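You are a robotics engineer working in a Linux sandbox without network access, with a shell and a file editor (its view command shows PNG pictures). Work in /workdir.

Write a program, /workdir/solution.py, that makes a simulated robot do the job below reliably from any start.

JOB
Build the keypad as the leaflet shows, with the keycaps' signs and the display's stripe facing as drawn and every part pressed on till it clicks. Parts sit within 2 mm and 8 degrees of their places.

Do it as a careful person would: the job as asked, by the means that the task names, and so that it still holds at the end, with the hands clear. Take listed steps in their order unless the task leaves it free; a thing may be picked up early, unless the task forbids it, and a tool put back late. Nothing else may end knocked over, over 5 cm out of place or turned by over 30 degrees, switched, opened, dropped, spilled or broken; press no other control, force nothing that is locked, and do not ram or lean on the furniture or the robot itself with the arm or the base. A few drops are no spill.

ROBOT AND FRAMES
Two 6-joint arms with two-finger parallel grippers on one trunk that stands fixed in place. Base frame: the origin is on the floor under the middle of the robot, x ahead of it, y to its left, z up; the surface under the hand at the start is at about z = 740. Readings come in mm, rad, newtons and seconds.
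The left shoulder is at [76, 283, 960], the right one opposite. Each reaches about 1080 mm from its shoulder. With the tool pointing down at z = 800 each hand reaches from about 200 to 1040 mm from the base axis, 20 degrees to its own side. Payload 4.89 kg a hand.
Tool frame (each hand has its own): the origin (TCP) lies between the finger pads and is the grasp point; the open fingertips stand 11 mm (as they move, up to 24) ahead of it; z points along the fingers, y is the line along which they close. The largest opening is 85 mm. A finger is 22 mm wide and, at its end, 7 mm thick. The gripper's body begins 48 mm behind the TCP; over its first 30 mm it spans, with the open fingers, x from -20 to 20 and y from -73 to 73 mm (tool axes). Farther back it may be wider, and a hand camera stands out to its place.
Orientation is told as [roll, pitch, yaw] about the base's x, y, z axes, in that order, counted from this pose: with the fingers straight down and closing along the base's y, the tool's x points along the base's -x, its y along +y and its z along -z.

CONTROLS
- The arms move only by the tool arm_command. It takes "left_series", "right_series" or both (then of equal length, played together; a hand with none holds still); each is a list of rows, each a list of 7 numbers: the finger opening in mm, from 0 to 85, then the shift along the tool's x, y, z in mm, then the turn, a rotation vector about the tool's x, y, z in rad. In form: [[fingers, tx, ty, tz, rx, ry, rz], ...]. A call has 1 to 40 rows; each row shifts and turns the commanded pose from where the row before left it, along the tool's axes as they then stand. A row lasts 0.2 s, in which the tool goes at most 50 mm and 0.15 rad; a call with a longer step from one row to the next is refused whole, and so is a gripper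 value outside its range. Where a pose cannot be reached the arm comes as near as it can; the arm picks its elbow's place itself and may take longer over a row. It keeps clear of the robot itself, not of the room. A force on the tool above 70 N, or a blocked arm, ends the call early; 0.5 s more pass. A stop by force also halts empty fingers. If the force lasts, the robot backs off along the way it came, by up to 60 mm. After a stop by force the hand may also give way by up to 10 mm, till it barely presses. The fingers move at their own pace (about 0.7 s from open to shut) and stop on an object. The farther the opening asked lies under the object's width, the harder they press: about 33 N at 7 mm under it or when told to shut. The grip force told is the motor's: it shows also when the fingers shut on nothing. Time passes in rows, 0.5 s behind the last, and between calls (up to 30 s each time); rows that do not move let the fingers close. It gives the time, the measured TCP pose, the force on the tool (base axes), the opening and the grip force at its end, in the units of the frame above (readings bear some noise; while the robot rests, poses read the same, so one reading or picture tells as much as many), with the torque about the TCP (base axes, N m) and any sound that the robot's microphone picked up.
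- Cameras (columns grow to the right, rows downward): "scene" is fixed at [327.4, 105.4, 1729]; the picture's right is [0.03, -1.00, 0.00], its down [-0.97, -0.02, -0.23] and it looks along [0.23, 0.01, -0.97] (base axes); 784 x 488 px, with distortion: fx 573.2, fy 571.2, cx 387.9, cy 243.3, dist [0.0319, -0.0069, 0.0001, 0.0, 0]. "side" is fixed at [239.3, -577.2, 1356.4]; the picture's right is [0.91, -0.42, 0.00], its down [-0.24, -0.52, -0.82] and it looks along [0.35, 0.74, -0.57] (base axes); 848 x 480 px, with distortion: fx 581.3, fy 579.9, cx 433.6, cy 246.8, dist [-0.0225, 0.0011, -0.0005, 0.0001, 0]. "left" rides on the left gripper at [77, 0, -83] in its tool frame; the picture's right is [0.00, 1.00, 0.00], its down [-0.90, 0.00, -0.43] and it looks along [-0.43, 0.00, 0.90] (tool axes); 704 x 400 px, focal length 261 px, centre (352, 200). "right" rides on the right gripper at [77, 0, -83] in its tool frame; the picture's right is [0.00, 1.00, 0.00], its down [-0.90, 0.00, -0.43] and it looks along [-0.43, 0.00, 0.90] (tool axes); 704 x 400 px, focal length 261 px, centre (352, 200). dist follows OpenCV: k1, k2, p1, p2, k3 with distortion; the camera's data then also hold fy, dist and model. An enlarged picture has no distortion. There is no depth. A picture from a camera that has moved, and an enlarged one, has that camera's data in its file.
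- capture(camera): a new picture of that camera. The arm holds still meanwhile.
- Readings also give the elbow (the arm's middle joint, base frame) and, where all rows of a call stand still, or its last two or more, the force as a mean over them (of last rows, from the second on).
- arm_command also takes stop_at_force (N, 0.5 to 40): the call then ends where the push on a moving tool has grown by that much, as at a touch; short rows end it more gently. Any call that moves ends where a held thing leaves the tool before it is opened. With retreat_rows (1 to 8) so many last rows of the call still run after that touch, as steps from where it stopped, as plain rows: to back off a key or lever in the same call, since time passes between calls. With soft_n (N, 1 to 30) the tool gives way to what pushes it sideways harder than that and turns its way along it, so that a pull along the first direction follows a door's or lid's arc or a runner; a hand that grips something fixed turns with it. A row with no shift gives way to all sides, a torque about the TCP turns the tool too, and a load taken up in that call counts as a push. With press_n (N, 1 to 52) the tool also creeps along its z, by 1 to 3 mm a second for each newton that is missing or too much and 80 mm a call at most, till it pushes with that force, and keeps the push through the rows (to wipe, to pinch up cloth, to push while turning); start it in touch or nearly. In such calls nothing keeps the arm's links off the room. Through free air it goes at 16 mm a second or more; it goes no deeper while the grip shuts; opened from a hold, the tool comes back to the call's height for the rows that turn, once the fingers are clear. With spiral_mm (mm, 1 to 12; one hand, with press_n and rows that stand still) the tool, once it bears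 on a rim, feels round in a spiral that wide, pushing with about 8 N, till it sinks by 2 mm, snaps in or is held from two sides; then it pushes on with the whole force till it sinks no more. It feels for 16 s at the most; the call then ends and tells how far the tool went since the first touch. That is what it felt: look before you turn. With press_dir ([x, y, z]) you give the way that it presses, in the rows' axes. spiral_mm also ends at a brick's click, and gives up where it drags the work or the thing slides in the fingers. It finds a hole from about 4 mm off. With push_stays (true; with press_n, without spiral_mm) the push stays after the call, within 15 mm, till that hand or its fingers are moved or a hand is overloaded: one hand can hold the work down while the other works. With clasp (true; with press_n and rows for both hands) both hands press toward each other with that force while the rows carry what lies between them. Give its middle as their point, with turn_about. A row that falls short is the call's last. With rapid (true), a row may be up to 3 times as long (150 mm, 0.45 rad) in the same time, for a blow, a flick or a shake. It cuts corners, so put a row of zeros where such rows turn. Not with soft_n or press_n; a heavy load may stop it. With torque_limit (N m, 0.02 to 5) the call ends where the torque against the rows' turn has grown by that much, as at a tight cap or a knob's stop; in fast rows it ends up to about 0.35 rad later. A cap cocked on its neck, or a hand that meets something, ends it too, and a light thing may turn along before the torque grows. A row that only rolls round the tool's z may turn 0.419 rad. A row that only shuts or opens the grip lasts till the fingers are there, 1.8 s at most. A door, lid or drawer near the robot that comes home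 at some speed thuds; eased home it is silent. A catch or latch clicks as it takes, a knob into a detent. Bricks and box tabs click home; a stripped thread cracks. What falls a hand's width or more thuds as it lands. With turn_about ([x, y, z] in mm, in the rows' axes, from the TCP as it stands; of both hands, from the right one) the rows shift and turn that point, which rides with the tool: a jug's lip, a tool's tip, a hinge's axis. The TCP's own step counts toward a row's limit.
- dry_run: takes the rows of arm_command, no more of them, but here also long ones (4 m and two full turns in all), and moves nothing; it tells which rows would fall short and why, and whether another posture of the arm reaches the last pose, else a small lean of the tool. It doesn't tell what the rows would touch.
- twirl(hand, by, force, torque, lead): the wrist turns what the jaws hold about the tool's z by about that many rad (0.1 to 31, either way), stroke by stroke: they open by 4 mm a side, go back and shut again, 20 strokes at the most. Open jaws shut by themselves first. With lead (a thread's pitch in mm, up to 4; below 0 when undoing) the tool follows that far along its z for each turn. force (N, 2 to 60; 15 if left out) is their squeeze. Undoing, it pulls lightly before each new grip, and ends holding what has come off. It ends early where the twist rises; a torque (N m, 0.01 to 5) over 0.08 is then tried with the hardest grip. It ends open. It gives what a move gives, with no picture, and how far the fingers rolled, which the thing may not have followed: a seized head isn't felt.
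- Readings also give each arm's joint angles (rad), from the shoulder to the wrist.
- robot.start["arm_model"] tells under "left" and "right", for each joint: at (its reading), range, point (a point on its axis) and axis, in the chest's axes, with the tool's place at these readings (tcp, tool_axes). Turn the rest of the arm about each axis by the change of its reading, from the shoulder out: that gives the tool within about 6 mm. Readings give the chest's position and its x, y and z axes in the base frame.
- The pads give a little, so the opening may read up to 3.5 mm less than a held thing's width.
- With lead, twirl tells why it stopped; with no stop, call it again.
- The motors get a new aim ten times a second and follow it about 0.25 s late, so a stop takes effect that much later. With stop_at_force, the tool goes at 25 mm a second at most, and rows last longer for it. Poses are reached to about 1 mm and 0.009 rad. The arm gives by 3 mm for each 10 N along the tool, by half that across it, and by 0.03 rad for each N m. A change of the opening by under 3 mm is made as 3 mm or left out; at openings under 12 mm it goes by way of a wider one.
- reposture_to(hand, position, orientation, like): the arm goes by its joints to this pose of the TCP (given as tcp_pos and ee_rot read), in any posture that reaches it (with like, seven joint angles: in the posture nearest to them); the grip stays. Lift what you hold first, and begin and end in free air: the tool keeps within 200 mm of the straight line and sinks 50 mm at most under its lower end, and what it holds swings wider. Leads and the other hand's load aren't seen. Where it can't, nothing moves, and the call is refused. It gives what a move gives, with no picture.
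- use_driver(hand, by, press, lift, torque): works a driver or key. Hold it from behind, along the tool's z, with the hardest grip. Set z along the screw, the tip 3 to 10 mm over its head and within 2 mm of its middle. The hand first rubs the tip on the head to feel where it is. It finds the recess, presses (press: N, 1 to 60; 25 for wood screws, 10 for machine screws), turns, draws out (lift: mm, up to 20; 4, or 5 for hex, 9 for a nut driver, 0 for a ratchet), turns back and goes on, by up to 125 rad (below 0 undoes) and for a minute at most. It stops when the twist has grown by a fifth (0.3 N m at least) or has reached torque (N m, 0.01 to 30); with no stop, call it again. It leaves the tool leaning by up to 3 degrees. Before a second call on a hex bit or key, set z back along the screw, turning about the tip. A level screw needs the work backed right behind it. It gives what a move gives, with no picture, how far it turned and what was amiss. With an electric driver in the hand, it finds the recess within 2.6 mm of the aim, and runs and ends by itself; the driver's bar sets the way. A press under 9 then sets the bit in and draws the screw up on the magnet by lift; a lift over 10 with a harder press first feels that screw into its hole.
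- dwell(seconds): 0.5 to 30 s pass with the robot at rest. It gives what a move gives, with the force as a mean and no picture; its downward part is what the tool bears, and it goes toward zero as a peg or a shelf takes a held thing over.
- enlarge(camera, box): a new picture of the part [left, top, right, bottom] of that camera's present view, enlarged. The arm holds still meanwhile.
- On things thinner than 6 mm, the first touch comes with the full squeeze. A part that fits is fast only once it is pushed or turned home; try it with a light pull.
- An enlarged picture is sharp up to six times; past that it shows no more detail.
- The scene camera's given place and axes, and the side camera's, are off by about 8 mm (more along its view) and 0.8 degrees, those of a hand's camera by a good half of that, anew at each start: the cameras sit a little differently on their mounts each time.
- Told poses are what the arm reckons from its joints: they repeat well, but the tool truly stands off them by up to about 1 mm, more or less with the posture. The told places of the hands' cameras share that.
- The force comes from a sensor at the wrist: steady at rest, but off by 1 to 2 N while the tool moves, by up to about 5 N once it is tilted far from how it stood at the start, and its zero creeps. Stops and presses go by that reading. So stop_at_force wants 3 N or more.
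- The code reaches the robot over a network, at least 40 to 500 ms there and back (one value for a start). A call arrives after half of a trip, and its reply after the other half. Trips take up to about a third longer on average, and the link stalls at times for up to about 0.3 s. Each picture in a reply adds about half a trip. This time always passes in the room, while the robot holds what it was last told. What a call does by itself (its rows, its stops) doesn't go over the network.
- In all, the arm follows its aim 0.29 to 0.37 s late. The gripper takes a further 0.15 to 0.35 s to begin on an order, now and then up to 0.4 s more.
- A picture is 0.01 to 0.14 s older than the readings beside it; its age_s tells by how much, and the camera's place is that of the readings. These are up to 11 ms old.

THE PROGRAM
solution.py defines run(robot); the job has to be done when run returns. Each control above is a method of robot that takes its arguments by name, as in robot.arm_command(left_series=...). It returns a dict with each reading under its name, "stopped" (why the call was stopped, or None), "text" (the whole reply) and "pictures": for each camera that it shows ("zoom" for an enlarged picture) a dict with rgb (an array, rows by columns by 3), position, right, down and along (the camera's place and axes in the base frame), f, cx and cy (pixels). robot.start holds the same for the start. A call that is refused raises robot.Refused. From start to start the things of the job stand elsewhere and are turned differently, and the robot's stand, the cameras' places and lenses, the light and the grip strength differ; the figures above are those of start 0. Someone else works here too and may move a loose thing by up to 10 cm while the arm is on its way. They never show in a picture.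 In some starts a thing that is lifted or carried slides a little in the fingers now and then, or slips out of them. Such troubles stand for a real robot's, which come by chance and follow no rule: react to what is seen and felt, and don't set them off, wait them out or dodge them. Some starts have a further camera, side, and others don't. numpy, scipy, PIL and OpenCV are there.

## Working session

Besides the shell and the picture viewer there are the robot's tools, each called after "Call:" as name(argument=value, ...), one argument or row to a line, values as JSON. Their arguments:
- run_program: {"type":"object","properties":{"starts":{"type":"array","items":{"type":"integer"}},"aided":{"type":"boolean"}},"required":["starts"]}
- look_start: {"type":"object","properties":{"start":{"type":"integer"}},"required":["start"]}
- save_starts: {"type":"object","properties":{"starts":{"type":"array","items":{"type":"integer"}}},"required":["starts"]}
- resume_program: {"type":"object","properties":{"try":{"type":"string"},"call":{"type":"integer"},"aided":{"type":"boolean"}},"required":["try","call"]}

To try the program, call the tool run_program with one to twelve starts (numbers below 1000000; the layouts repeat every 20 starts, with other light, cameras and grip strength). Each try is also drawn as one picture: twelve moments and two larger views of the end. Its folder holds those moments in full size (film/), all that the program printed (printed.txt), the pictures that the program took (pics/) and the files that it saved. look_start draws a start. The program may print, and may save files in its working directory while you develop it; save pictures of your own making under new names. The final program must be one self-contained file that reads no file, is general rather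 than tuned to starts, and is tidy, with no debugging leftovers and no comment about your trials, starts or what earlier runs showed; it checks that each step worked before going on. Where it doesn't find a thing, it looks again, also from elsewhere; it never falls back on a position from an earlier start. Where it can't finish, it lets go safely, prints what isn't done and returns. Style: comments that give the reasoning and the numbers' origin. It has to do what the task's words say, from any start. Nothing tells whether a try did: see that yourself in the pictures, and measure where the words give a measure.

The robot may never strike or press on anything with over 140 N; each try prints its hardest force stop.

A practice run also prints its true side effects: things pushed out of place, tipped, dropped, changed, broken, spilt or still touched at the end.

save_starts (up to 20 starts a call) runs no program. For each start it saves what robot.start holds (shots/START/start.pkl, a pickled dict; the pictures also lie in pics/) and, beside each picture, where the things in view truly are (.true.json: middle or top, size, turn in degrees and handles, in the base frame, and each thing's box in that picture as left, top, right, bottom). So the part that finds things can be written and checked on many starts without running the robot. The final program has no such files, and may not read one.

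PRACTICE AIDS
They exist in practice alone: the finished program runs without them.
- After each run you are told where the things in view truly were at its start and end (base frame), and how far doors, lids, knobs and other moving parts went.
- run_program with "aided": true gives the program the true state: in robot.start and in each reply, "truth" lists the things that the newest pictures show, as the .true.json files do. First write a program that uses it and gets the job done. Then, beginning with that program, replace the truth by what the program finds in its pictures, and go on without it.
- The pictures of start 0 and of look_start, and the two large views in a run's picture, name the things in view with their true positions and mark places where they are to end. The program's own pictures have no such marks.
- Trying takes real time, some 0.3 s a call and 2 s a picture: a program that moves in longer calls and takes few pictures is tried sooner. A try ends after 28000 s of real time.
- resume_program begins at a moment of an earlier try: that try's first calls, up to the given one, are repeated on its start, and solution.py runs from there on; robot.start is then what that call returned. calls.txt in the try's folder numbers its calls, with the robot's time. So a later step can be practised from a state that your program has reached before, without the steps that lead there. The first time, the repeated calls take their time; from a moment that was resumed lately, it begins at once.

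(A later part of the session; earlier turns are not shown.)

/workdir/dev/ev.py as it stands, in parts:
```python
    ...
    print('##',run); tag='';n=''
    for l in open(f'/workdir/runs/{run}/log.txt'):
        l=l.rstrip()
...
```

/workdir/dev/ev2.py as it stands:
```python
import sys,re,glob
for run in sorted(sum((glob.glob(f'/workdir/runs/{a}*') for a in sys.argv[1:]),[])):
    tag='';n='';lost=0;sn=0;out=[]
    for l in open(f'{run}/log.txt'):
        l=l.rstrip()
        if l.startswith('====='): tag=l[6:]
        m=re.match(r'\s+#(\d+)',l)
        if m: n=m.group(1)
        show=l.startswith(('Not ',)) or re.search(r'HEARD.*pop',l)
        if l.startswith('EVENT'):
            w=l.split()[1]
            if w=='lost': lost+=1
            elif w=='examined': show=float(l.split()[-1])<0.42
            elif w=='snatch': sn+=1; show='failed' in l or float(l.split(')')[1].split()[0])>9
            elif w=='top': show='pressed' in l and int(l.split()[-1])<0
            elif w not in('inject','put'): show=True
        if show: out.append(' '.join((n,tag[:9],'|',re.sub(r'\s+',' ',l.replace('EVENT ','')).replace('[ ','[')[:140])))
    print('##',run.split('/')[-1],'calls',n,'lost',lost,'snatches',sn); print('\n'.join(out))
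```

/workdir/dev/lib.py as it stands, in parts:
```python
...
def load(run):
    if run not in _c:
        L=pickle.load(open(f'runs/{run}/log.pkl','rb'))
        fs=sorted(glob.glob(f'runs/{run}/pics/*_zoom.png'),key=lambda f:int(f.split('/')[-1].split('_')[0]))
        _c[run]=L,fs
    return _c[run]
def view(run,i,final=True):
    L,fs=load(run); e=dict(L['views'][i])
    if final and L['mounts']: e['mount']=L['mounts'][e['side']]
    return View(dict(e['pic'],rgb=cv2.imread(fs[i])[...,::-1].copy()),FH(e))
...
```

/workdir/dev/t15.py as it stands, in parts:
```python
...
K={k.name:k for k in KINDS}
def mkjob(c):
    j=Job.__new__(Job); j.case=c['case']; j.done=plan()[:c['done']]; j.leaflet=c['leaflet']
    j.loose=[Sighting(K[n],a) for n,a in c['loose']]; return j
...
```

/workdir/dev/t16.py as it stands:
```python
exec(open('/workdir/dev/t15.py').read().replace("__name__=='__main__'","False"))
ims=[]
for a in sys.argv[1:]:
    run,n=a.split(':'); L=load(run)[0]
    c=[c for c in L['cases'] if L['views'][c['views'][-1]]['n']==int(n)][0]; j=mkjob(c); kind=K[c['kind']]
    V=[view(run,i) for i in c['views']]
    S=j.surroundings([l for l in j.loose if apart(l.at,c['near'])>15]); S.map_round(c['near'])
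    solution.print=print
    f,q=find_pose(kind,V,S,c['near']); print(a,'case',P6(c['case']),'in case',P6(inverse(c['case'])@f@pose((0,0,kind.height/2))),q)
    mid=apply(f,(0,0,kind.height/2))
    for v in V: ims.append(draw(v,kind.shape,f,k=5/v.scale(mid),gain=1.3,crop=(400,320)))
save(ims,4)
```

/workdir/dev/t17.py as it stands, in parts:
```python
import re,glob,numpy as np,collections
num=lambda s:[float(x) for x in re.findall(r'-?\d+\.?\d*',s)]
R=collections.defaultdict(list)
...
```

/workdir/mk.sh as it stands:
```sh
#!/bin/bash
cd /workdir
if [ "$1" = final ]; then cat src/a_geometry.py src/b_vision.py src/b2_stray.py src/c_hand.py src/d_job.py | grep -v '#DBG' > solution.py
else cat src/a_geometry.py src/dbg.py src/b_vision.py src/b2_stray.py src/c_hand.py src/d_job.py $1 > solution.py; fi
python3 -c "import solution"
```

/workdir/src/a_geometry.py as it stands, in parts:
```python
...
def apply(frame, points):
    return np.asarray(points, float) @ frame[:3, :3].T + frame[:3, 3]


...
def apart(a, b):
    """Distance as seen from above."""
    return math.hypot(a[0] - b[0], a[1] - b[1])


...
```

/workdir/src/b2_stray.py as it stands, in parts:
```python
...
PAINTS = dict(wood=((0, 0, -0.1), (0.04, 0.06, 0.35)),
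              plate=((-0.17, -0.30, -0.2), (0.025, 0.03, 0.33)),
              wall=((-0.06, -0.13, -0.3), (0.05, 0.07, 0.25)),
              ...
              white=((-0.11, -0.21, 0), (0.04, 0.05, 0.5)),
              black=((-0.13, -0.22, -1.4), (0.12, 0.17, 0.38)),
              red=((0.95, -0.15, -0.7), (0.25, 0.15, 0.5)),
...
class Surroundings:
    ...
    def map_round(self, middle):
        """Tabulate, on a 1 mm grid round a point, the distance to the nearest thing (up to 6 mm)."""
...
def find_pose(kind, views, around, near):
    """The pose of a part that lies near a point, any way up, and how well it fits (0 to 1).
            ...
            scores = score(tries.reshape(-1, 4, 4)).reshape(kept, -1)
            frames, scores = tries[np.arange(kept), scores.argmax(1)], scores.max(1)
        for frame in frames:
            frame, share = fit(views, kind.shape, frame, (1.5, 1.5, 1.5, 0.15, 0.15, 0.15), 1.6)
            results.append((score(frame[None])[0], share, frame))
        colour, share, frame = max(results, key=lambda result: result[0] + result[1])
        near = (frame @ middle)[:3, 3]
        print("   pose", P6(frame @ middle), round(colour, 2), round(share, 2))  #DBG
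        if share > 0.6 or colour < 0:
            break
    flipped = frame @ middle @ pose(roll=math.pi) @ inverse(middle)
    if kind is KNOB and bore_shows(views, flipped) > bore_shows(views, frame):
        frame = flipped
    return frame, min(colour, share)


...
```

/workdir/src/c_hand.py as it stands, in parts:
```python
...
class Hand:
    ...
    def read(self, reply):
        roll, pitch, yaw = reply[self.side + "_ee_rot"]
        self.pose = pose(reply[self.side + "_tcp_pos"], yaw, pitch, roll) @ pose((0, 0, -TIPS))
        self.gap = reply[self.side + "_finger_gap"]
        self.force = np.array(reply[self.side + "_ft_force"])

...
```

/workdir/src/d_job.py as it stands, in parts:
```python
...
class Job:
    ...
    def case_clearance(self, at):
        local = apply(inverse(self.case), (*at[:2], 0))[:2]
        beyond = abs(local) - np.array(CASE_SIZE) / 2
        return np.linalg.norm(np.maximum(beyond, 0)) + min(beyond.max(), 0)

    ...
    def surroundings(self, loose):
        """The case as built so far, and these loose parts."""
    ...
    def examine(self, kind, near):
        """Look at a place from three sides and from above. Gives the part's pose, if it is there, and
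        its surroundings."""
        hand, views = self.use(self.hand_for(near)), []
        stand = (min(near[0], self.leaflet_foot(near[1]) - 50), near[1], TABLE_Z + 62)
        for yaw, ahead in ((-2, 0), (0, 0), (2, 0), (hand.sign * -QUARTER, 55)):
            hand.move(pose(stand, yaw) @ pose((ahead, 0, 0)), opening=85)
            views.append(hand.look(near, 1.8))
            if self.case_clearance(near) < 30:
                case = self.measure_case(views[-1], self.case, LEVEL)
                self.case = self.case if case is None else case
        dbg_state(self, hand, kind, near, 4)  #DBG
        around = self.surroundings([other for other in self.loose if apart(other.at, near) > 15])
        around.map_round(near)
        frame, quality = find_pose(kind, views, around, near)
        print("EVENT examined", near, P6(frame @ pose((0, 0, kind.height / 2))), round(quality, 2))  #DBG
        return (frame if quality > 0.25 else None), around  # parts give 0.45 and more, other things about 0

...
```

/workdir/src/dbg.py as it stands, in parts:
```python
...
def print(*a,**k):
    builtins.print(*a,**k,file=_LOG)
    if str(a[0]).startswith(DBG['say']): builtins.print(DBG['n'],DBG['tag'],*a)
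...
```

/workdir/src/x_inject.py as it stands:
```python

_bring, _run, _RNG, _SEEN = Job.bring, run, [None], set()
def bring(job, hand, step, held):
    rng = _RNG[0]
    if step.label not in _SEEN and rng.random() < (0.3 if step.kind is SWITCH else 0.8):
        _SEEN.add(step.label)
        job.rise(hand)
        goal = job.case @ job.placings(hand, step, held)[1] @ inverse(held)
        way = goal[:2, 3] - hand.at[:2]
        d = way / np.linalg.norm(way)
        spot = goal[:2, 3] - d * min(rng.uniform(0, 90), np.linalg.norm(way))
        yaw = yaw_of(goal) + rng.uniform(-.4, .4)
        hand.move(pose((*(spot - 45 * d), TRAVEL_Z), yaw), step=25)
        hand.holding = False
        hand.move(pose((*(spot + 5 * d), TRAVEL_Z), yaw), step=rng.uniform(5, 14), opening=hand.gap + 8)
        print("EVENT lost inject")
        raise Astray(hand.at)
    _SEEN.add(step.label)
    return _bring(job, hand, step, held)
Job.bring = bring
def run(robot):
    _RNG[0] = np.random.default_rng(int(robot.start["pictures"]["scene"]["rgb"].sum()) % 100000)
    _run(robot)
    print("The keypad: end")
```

```bash
cd /workdir && python3 - <<'EOF'
p='src/b2_stray.py'; s=open(p).read()
s=s.replace("        if share > 0.6 or colour < 0:\n","        if colour < -0.1 or (share > 0.6 and spread < 9):\n")
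s=s.replace("    return frame, min(colour, share)\n","    return frame, colour, share\n")
open(p,'w').write(s)
p='src/d_job.py'; s=open(p).read()
s=s.replace("frame, quality = find_pose","frame, colour, share = find_pose").replace("round(quality, 2))","round(share, 2), round(colour, 2))")
s=s.replace("return (frame if quality > 0.25 else None), around  # parts give 0.45 and more, other things about 0","return (frame if colour > 0.08 and colour + share > 0.6 else None), around")
open(p,'w').write(s)
EOF
./mk.sh src/x_inject.py; sed -i 's/f,q=find_pose/f,*q=find_pose/' dev/t16.py
cat > dev/t18.py <<'EOF'
exec(open('/workdir/dev/t15.py').read().replace("__name__=='__main__'","False"))
import re
solution.print=lambda *a:0
for run in sys.argv[1:]:
    L=load(run)[0]; ex=[l for l in open(f'runs/{run}/log.txt') if l.startswith('EVENT examined')]
    for c,l in zip(L['cases'],ex):
        j=mkjob(c); kind=K[c['kind']]
        if j.case_clearance(c['near'])>20: continue
        V=[view(run,i) for i in c['views']]
        S=j.surroundings([l for l in j.loose if apart(l.at,c['near'])>15]); S.map_round(c['near'])
        t=time.time(); f,col,sh=find_pose(kind,V,S,c['near'])
        old=[float(x) for x in re.findall(r'-?\d+\.?\d*',l)]
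        print('%s:%d %s col %.2f sh %.2f old %.2f moved %.1f t %.0f'%(run[4:],L['views'][c['views'][-1]]['n'],kind.name[:5],col,sh,old[-1],np.linalg.norm(apply(f,(0,0,kind.height/2))-old[3:6]),time.time()-t),flush=True)
EOF
export OMP_NUM_THREADS=1 OPENBLAS_NUM_THREADS=1; (python3 dev/t18.py 022_start1 022_start2 023_start5 > /tmp/a.txt &  python3 dev/t18.py 023_start3 023_start4 023_start7 > /tmp/b.txt; wait); cat /tmp/a.txt /tmp/b.txt | sort -k4 -n | awk '{printf "%s %s %s/%s old %s d%s t%s; ", $1,$2,$4,$6,$8,$10,$12} NR%3==0{print ""}'
```

```text
start5:103 switc -0.57/0.25 old -0.52 d5.3 t2; start1:262 switc -0.45/0.88 old -0.30 d1.4 t2; start7:115 switc -0.44/0.86 old -0.43 d0.1 t2; 
start7:167 switc -0.43/0.84 old -0.42 d0.0 t2; start5:278 switc -0.42/0.94 old -0.41 d0.0 t2; start5:379 switc -0.42/0.93 old -0.34 d29.7 t2; 
start5:270 switc -0.41/0.90 old -0.40 d0.0 t2; start7:123 switc -0.41/0.22 old -0.39 d1.4 t2; start7:143 switc -0.41/0.25 old -0.37 d2.9 t2; 
start7:159 switc -0.41/0.19 old -0.32 d3.4 t2; start5:95 switc -0.40/0.23 old -0.34 d0.2 t2; start3:265 switc -0.38/0.21 old -0.36 d0.7 t2; 
start1:298 switc -0.37/0.20 old -0.33 d2.2 t2; start5:371 switc -0.37/0.27 old -0.42 d39.6 t2; start5:87 switc -0.36/0.29 old -0.30 d2.2 t2; 
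start7:151 switc -0.35/0.91 old -0.36 d40.8 t2; start7:107 switc -0.32/0.18 old -0.28 d2.9 t2; start1:270 switc -0.31/0.68 old -0.45 d1.3 t2; 
start5:262 switc -0.31/0.18 old -0.26 d1.7 t2; start1:278 switc -0.30/0.73 old -0.32 d0.1 t2; start4:129 switc -0.28/0.19 old -0.25 d1.3 t2; 
start7:588 white -0.04/0.36 old -0.02 d9.0 t7; start1:565 red col/sh old old dmoved tt; start3:486 red col/sh old old dmoved tt; 
start4:359 red col/sh old old dmoved tt; start5:554 red col/sh old old dmoved tt; start5:562 red col/sh old old dmoved tt; 
start7:465 red col/sh old old dmoved tt; start1:928 black 0.12/0.66 old 0.35 d0.0 t5; start3:419 displ 0.26/0.67 old 0.57 d0.1 t4; 
start5:964 black 0.34/0.85 old 0.55 d0.0 t5; start2:371 displ 0.40/0.94 old 0.46 d0.0 t4; start1:920 black 0.47/0.56 old 0.17 d5.7 t7; 
start4:107 switc 0.53/0.81 old 0.54 d0.0 t3; start1:151 switc 0.57/0.66 old 0.58 d0.1 t4; start7:1029 black 0.58/0.85 old 0.71 d0.0 t5; 
start1:167 switc 0.59/0.66 old 0.59 d0.1 t3; start1:791 blue 0.62/0.83 old 0.62 d0.0 t4; start5:170 switc 0.66/0.66 old 0.62 d0.6 t4; 
start7:596 white 0.66/0.69 old 0.65 d0.0 t5; start1:1021 knob 0.68/0.62 old 0.58 d0.3 t5; start4:1033 knob 0.69/0.83 old 0.70 d0.1 t5; 
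start4:1049 knob 0.70/0.85 old 0.70 d0.1 t5; start2:865 knob 0.72/0.95 old 0.73 d0.0 t5; start4:933 knob 0.73/0.75 old 0.72 d0.0 t5; 
start1:654 yello 0.74/0.93 old 0.75 d0.1 t5; start3:1042 knob 0.74/0.76 old 0.74 d0.1 t5; start7:1183 knob 0.77/0.80 old 0.77 d0.1 t5; 
start2:89 switc 0.78/0.82 old 0.80 d0.1 t4; start7:1097 knob 0.78/0.85 old 0.78 d0.1 t5; start7:1157 knob 0.78/0.89 old 0.79 d0.0 t5; 
start7:1209 knob 0.78/0.86 old 0.78 d0.1 t5; start2:491 white 0.81/0.66 old 0.65 d0.1 t5; start3:927 black 0.81/0.88 old 0.84 d0.0 t5; 
start2:718 orang 0.82/0.82 old 0.82 d0.1 t5; start7:519 yello 0.83/0.77 old 0.77 d0.0 t5; start7:890 green 0.85/0.80 old 0.36 d5.5 t5; 
start7:821 orang 0.89/0.89 old 0.89 d0.1 t5; start7:906 green 0.89/0.85 old 0.85 d0.0 t5; start7:922 green 0.89/0.83 old 0.83 d0.1 t5; 
start7:938 green 0.89/0.77 old 0.77 d0.0 t5; start3:786 orang 0.90/0.82 old 0.82 d0.0 t5; start3:673 purpl 0.92/0.86 old 0.86 d0.1 t4; 
```

```bash
cd /workdir && sed -i 's/plate=((-0.17, -0.30, -0.2), (0.025, 0.03, 0.33))/plate=((-0.17, -0.30, -0.14), (0.025, 0.03, 0.28))/; s/black=((-0.13, -0.22, -1.4), (0.12, 0.17, 0.38))/black=((-0.13, -0.23, -1.3), (0.1, 0.14, 0.4))/' src/b2_stray.py && ./mk.sh src/x_inject.py && python3 dev/t16.py 022_start1:920 022_start1:928 023_start3:419 023_start5:964 023_start7:588 | grep -v "^   pose" | cut -c1-170
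```

```text
022_start1:920 case (536.2 110.9 759.6 | 0.0 0.0 -89.7) in case (5.2 10.7 4.1 | -179.4 -1.7 152.8) [np.float64(0.6760288329798914), np.float64(0.13513513513513514)]
022_start1:928 case (536.6 110.9 759.6 | 0.0 0.0 -89.8) in case (5.6 10.3 9.1 | -92.5 -0.0 -150.8) [np.float64(0.3321262816038735), np.float64(0.6633165829145728)]
023_start3:419 case (596.8 -102.4 759.4 | 0.0 0.0 69.5) in case (33.8 48.7 6.9 | 1.3 -0.1 24.5) [np.float64(0.5281008980060018), np.float64(0.6634615384615384)]
023_start5:964 case (506.6 65.9 759.7 | 0.0 0.0 -171.7) in case (55.4 12.5 9.4 | -91.2 0.0 101.8) [np.float64(0.5441891339133045), np.float64(0.845771144278607)]
023_start7:588 case (335.6 171.5 760.1 | 0.0 0.0 167.7) in case (-8.6 26.5 7.1 | -79.1 0.3 -179.6) [np.float64(-0.11089352330656504), np.float64(0.3456221198156682)]
```

Call:
run_program(
  starts=[27,8,9,10],
)

```text
start 27: the program ran to its end; ended at 1565 s after 964 calls; force stops 0; side effects: none; picture: runs/024_start27/film.png
truly, at the start (base frame, mm): keypad case middle [336.0, 172.0, 756.0], turned 168.0 degrees; key switch middle [594.0, 66.0, 748.0], turned -161.0 degrees; key switch middle [660.0, 325.0, 748.0], turned 34.0 degrees; key switch middle [644.0, 187.0, 748.0], turned -104.0 degrees; key switch middle [586.0, 185.0, 748.0], turned 132.0 degrees; key switch middle [599.0, 126.0, 748.0], turned 141.0 degrees; key switch middle [547.0, 271.0, 748.0], turned -121.0 degrees; key switch middle [678.0, 111.0, 748.0], turned 122.0 degrees; key switch middle [518.0, -176.0, 748.0], turned -86.0 degrees; red keycap middle [531.0, -301.0, 745.0], turned 14.0 degrees; yellow keycap middle [545.0, -74.0, 745.0], turned 75.0 degrees; white keycap middle [556.0, -139.0,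 745.0], turned 67.0 degrees; purple keycap middle [639.0, -19.0, 745.0], turned 76.0 degrees; blue keycap middle [694.0, -71.0, 745.0], turned 58.0 degrees; orange keycap middle [627.0, -56.0, 745.0], turned 102.0 degrees; green keycap middle [706.0, -293.0, 745.0], turned 122.0 degrees
truly, at the end (base frame, mm): keypad case middle [334.0, 173.0, 756.0], turned 168.0 degrees; key switch middle [381.0, 200.0, 763.0], turned 168.0 degrees; key switch middle [302.0, 216.0, 763.0], turned 168.0 degrees; key switch middle [354.0, 205.0, 763.0], turned -102.0 degrees; key switch middle [322.0, 183.0, 763.0], turned 168.0 degrees; key switch middle [296.0, 189.0, 763.0], turned 168.0 degrees; key switch middle [349.0, 178.0, 763.0], turned -102.0 degrees; key switch middle [328.0, 211.0, 763.0], turned 168.0 degrees; key switch middle [375.0, 173.0, 763.0], turned -102.0 degrees; red keycap middle [375.0, 173.0, 771.0], turned -11.0 degrees; yellow keycap middle [349.0, 178.0, 771.0], turned 168.0 degrees; white keycap middle [322.0, 183.0, 771.0], turned 78.0 degrees; purple keycap middle [296.0, 189.0, 771.0], turned -12.0 degrees; blue keycap middle [381.0, 200.0, 771.0], turned 168.0 degrees; orange keycap middle [354.0, 205.0, 771.0], turned 168.0 degrees; green keycap middle [328.0, 211.0, 771.0], turned 169.0 degrees
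964 right knob The keypad: end

start 8: the program ran to its end; ended at 2372 s after 1394 calls; force stops 0; side effects: none; picture: runs/024_start8/film.png
truly, at the start (base frame, mm): keypad case middle [710.0, -92.0, 756.0], turned 164.0 degrees; key switch middle [660.0, 78.0, 748.0], turned -75.0 degrees; key switch middle [756.0, 158.0, 748.0], turned 22.0 degrees; key switch middle [592.0, 30.0, 748.0], turned -86.0 degrees; key switch middle [616.0, -199.0, 748.0], turned 105.0 degrees; key switch middle [694.0, 39.0, 748.0], turned -100.0 degrees; key switch middle [615.0, 71.0, 748.0], turned 110.0 degrees; key switch middle [746.0, 64.0, 748.0], turned 150.0 degrees; key switch middle [733.0, 100.0, 748.0], turned -93.0 degrees; red keycap middle [727.0, -305.0, 745.0], turned -174.0 degrees; yellow keycap middle [698.0, -238.0, 745.0], turned -147.0 degrees; white keycap middle [659.0, -193.0, 745.0], turned 29.0 degrees; purple keycap middle [615.0, -241.0, 745.0], turned 177.0 degrees; blue keycap middle [552.0, -66.0, 745.0], turned -53.0 degrees; orange keycap middle [548.0, -111.0, 745.0], turned -16.0 degrees; green keycap middle [466.0, -296.0, 745.0], turned 15.0 degrees
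truly, at the end (base frame, mm): keypad case middle [699.0, -97.0, 756.0], turned 165.0 degrees; key switch middle [670.0, -52.0, 763.0], turned 166.0 degrees; key switch middle [696.0, -59.0, 763.0], turned -16.0 degrees; key switch middle [714.0, -93.0, 763.0], turned -105.0 degrees; key switch middle [688.0, -86.0, 763.0], turned -105.0 degrees; key switch middle [741.0, -100.0, 763.0], turned -105.0 degrees; key switch middle [748.0, -73.0, 763.0], turned 75.0 degrees; key switch middle [662.0, -79.0, 763.0], turned 165.0 degrees; key switch middle [722.0, -66.0, 763.0], turned -106.0 degrees; red keycap middle [741.0, -100.0, 771.0], turned -15.0 degrees; yellow keycap middle [714.0, -93.0, 771.0], turned 165.0 degrees; white keycap middle [688.0, -86.0, 771.0], turned -15.0 degrees; purple keycap middle [662.0, -79.0, 771.0], turned 165.0 degrees; blue keycap middle [748.0, -73.0, 771.0], turned 165.0 degrees; orange keycap middle [722.0, -66.0, 771.0], turned 165.0 degrees; green keycap middle [696.0, -59.0, 771.0], turned 165.0 degrees
1394 right knob The keypad: end

start 9: the program ran to its end; ended at 2020 s after 1092 calls; force stops 0; side effects: none; picture: runs/024_start9/film.png
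truly, at the start (base frame, mm): keypad case middle [465.0, 39.0, 756.0], turned -46.0 degrees; key switch middle [437.0, 242.0, 748.0], turned 141.0 degrees; key switch middle [645.0, 160.0, 748.0], turned -53.0 degrees; key switch middle [534.0, 380.0, 748.0], turned 35.0 degrees; key switch middle [657.0, 120.0, 748.0], turned -51.0 degrees; key switch middle [643.0, 3.0, 748.0], turned -88.0 degrees; key switch middle [732.0, 313.0, 748.0], turned 12.0 degrees; key switch middle [490.0, 236.0, 748.0], turned -96.0 degrees; key switch middle [703.0, 108.0, 748.0], turned -136.0 degrees; red keycap middle [647.0, 40.0, 745.0], turned 101.0 degrees; yellow keycap middle [611.0, -112.0, 745.0], turned 168.0 degrees; white keycap middle [581.0, 55.0, 745.0], turned 45.0 degrees; purple keycap middle [563.0, -267.0, 745.0], turned 67.0 degrees; blue keycap middle [667.0, -45.0, 745.0], turned 59.0 degrees; orange keycap middle [691.0, 290.0, 745.0], turned 10.0 degrees; green keycap middle [743.0, -12.0, 745.0], turned 116.0 degrees
truly, at the end (base frame, mm): keypad case middle [413.0, 3.0, 756.0], turned -49.0 degrees; key switch middle [398.0, 8.0, 763.0], turned 131.0 degrees; key switch middle [359.0, 11.0, 763.0], turned -49.0 degrees; key switch middle [394.0, -30.0, 763.0], turned 40.0 degrees; key switch middle [433.0, -33.0, 763.0], turned -50.0 degrees; key switch middle [380.0, 29.0, 763.0], turned 130.0 degrees; key switch middle [412.0, -51.0, 763.0], turned -49.0 degrees; key switch middle [416.0, -12.0, 763.0], turned -139.0 degrees; key switch middle [377.0, -10.0, 763.0], turned -139.0 degrees; red keycap middle [380.0, 29.0, 771.0], turned 40.0 degrees; yellow keycap middle [398.0, 8.0, 771.0], turned -49.0 degrees; white keycap middle [416.0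, -12.0, 771.0], turned 131.0 degrees; purple keycap middle [433.0, -33.0, 771.0], turned 131.0 degrees; blue keycap middle [359.0, 11.0, 771.0], turned -49.0 degrees; orange keycap middle [377.0, -10.0, 771.0], turned -49.0 degrees; green keycap middle [394.0, -30.0, 771.0], turned -49.0 degrees
1092 right knob The keypad: end

start 10: the program ran to its end; ended at 1726 s after 1078 calls; force stops 0; side effects: none; picture: runs/024_start10/film.png
truly, at the start (base frame, mm): keypad case middle [544.0, -89.0, 756.0], turned -92.0 degrees; key switch middle [703.0, -49.0, 748.0], turned -111.0 degrees; key switch middle [441.0, 231.0, 748.0], turned -20.0 degrees; key switch middle [555.0, 67.0, 748.0], turned 164.0 degrees; key switch middle [514.0, -201.0, 748.0], turned -27.0 degrees; key switch middle [454.0, -47.0, 748.0], turned 112.0 degrees; key switch middle [694.0, 124.0, 748.0], turned 48.0 degrees; key switch middle [493.0, 120.0, 748.0], turned 176.0 degrees; key switch middle [446.0, -189.0, 748.0], turned 87.0 degrees; red keycap middle [537.0, -374.0, 745.0], turned 13.0 degrees; yellow keycap middle [451.0, -94.0, 745.0], turned 138.0 degrees; white keycap middle [484.0, -338.0, 745.0], turned -13.0 degrees; purple keycap middle [642.0, -169.0, 745.0], turned 39.0 degrees; blue keycap middle [637.0, -22.0, 745.0], turned 92.0 degrees; orange keycap middle [436.0, -404.0, 745.0], turned 46.0 degrees; green keycap middle [505.0, 21.0, 745.0], turned 19.0 degrees
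truly, at the end (base frame, mm): keypad case middle [563.0, -106.0, 756.0], turned -96.0 degrees; key switch middle [554.0, -119.0, 763.0], turned -6.0 degrees; key switch middle [523.0, -142.0, 763.0], turned -96.0 degrees; key switch middle [532.0, -62.0, 763.0], turned -6.0 degrees; key switch middle [560.0, -65.0, 763.0], turned -5.0 degrees; key switch middle [557.0, -92.0, 763.0], turned 174.0 degrees; key switch middle [526.0, -116.0, 763.0], turned -6.0 degrees; key switch middle [529.0, -89.0, 763.0], turned 174.0 degrees; key switch middle [551.0, -145.0, 763.0], turned 173.0 degrees; red keycap middle [560.0, -65.0, 771.0], turned 84.0 degrees; yellow keycap middle [557.0, -92.0, 771.0], turned -96.0 degrees; white keycap middle [554.0, -119.0, 771.0], turned 84.0 degrees; purple keycap middle [551.0, -145.0, 771.0], turned 84.0 degrees; blue keycap middle [532.0, -62.0, 771.0], turned -96.0 degrees; orange keycap middle [529.0, -89.0, 771.0], turned -96.0 degrees; green keycap middle [526.0, -116.0, 771.0], turned -96.0 degrees
1078 right knob The keypad: end
```

```bash
cd /workdir && ls && cat mk.sh && wc -l src/*.py && python3 dev/ev2.py 024_ | head -100
```

```text
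dev
mk.sh
pics
runs
shots
solution.py
src
src_v1
src_v2
start0
view
#!/bin/bash
cd /workdir
if [ "$1" = final ]; then cat src/a_geometry.py src/b_vision.py src/b2_stray.py src/c_hand.py src/d_job.py | grep -v '#DBG' > solution.py
else cat src/a_geometry.py src/dbg.py src/b_vision.py src/b2_stray.py src/c_hand.py src/d_job.py $1 > solution.py; fi
python3 -c "import solution"
  156 src/a_geometry.py
  265 src/b2_stray.py
  255 src/b_vision.py
  164 src/c_hand.py
  604 src/d_job.py
   20 src/dbg.py
   28 src/x_drop.py
   24 src/x_inject.py
   16 src/x_lean.py
   31 src/x_side.py
   40 src/x_test1.py
   30 src/x_test2.py
 1633 total
## 024_start10 calls 1078 lost 10 snatches 12
149 switch 5 | case moved True
284 switch 7 | case moved True
## 024_start27 calls 964 lost 12 snatches 11
56 switch 2 | take failed
332 display | take failed
335 display | survey
392 yellow ke | survey
757 black key | examined [328. 144. 770.7] (338.8 162.3 770.1 | -178.7 -86.7 71.6) 0.64 0.37
## 024_start8 calls 1394 lost 15 snatches 28
126 switch 2 | examined [272. -120. 748.2] (255.4 -125.5 762.8 | -65.6 57.0 -129.7) 0.25 0.01
157 switch 2 | examined [280. -120. 748.2] (259.1 -122.8 754.7 | -76.7 58.9 -127.8) 0.24 0.02
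188 switch 2 | examined [264. -116. 748.2] (247.5 -120.4 757.3 | -61.7 58.5 -120.2) 0.24 0.02
196 switch 2 | examined [268. -28. 748.2] (230.2 -0.8 747.7 | -87.3 -11.5 -2.1) 0.19 0.4
279 switch 3 | examined [260. -92. 748.2] (243.9 -100.9 756.1 | -66.7 56.3 -114.4) 0.26 0.01
287 switch 3 | examined [272. -4. 748.2] (233.4 18.9 748.3 | -87.3 -13.1 -4.0) 0.18 0.39
371 switch 5 | examined [704. -56. 770.8] (695.6 -81.8 763.3 | -0.1 0.4 163.5) 0.88 -0.33
379 switch 5 | examined [700. -124. 770.8] (693.1 -123.8 766.6 | -158.6 66.0 89.7) 0.2 -0.35
387 switch 5 | examined [753.87 -71.09 770.8 ] (747.3 -97.1 763.2 | -0.4 0.1 -16.3) 0.92 -0.36
407 switch 5 | snatch (746.1 102.7 748.7 | -0.9 28.6 -2.3) 9.1 [28.65 -17.5 8.28 -7. -2. 0.57 2.98 0.3 10. ]
1080 green key | snatch failed 27.5 [-3.06 -0.43 12.6 ]
1096 green key | snatch failed 27.5 [-4.99 1.21 10.66]
1112 green key | snatch failed 28.5 [-5.01 0.65 10.2 ]
1150 green key | snatch failed 28.8 [-1.08 -4.74 9.5 ]
1166 green key | snatch failed 28.5 [0.87 3.42 13.16]
## 024_start9 calls 1092 lost 10 snatches 13
66 switch 1 | examined [432. 32. 770.7] (431.7 33.4 762.5 | -2.6 74.6 -177.7) 0.74 0.36
263 switch 7 | snatch failed 25.5 [-14.89 -2.67 21.26]
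323 switch 7 | examined [440. 24. 770.8] (443.3 28.9 769.4 | -39.4 64.9 3.0) 0.22 -0.37
703 orange ke | examined [240. 132. 748.2] (207.4 140.5 761.0 | 73.0 69.0 18.1) 0.1 -0.22
711 orange ke | examined [244. 20. 748.2] (225.4 46.9 758.7 | 91.9 71.5 36.1) 0.21 -0.24
849 green key | case moved True
855 green key | case moved True
982 left knob | case moved True
988 left knob | case moved True
```

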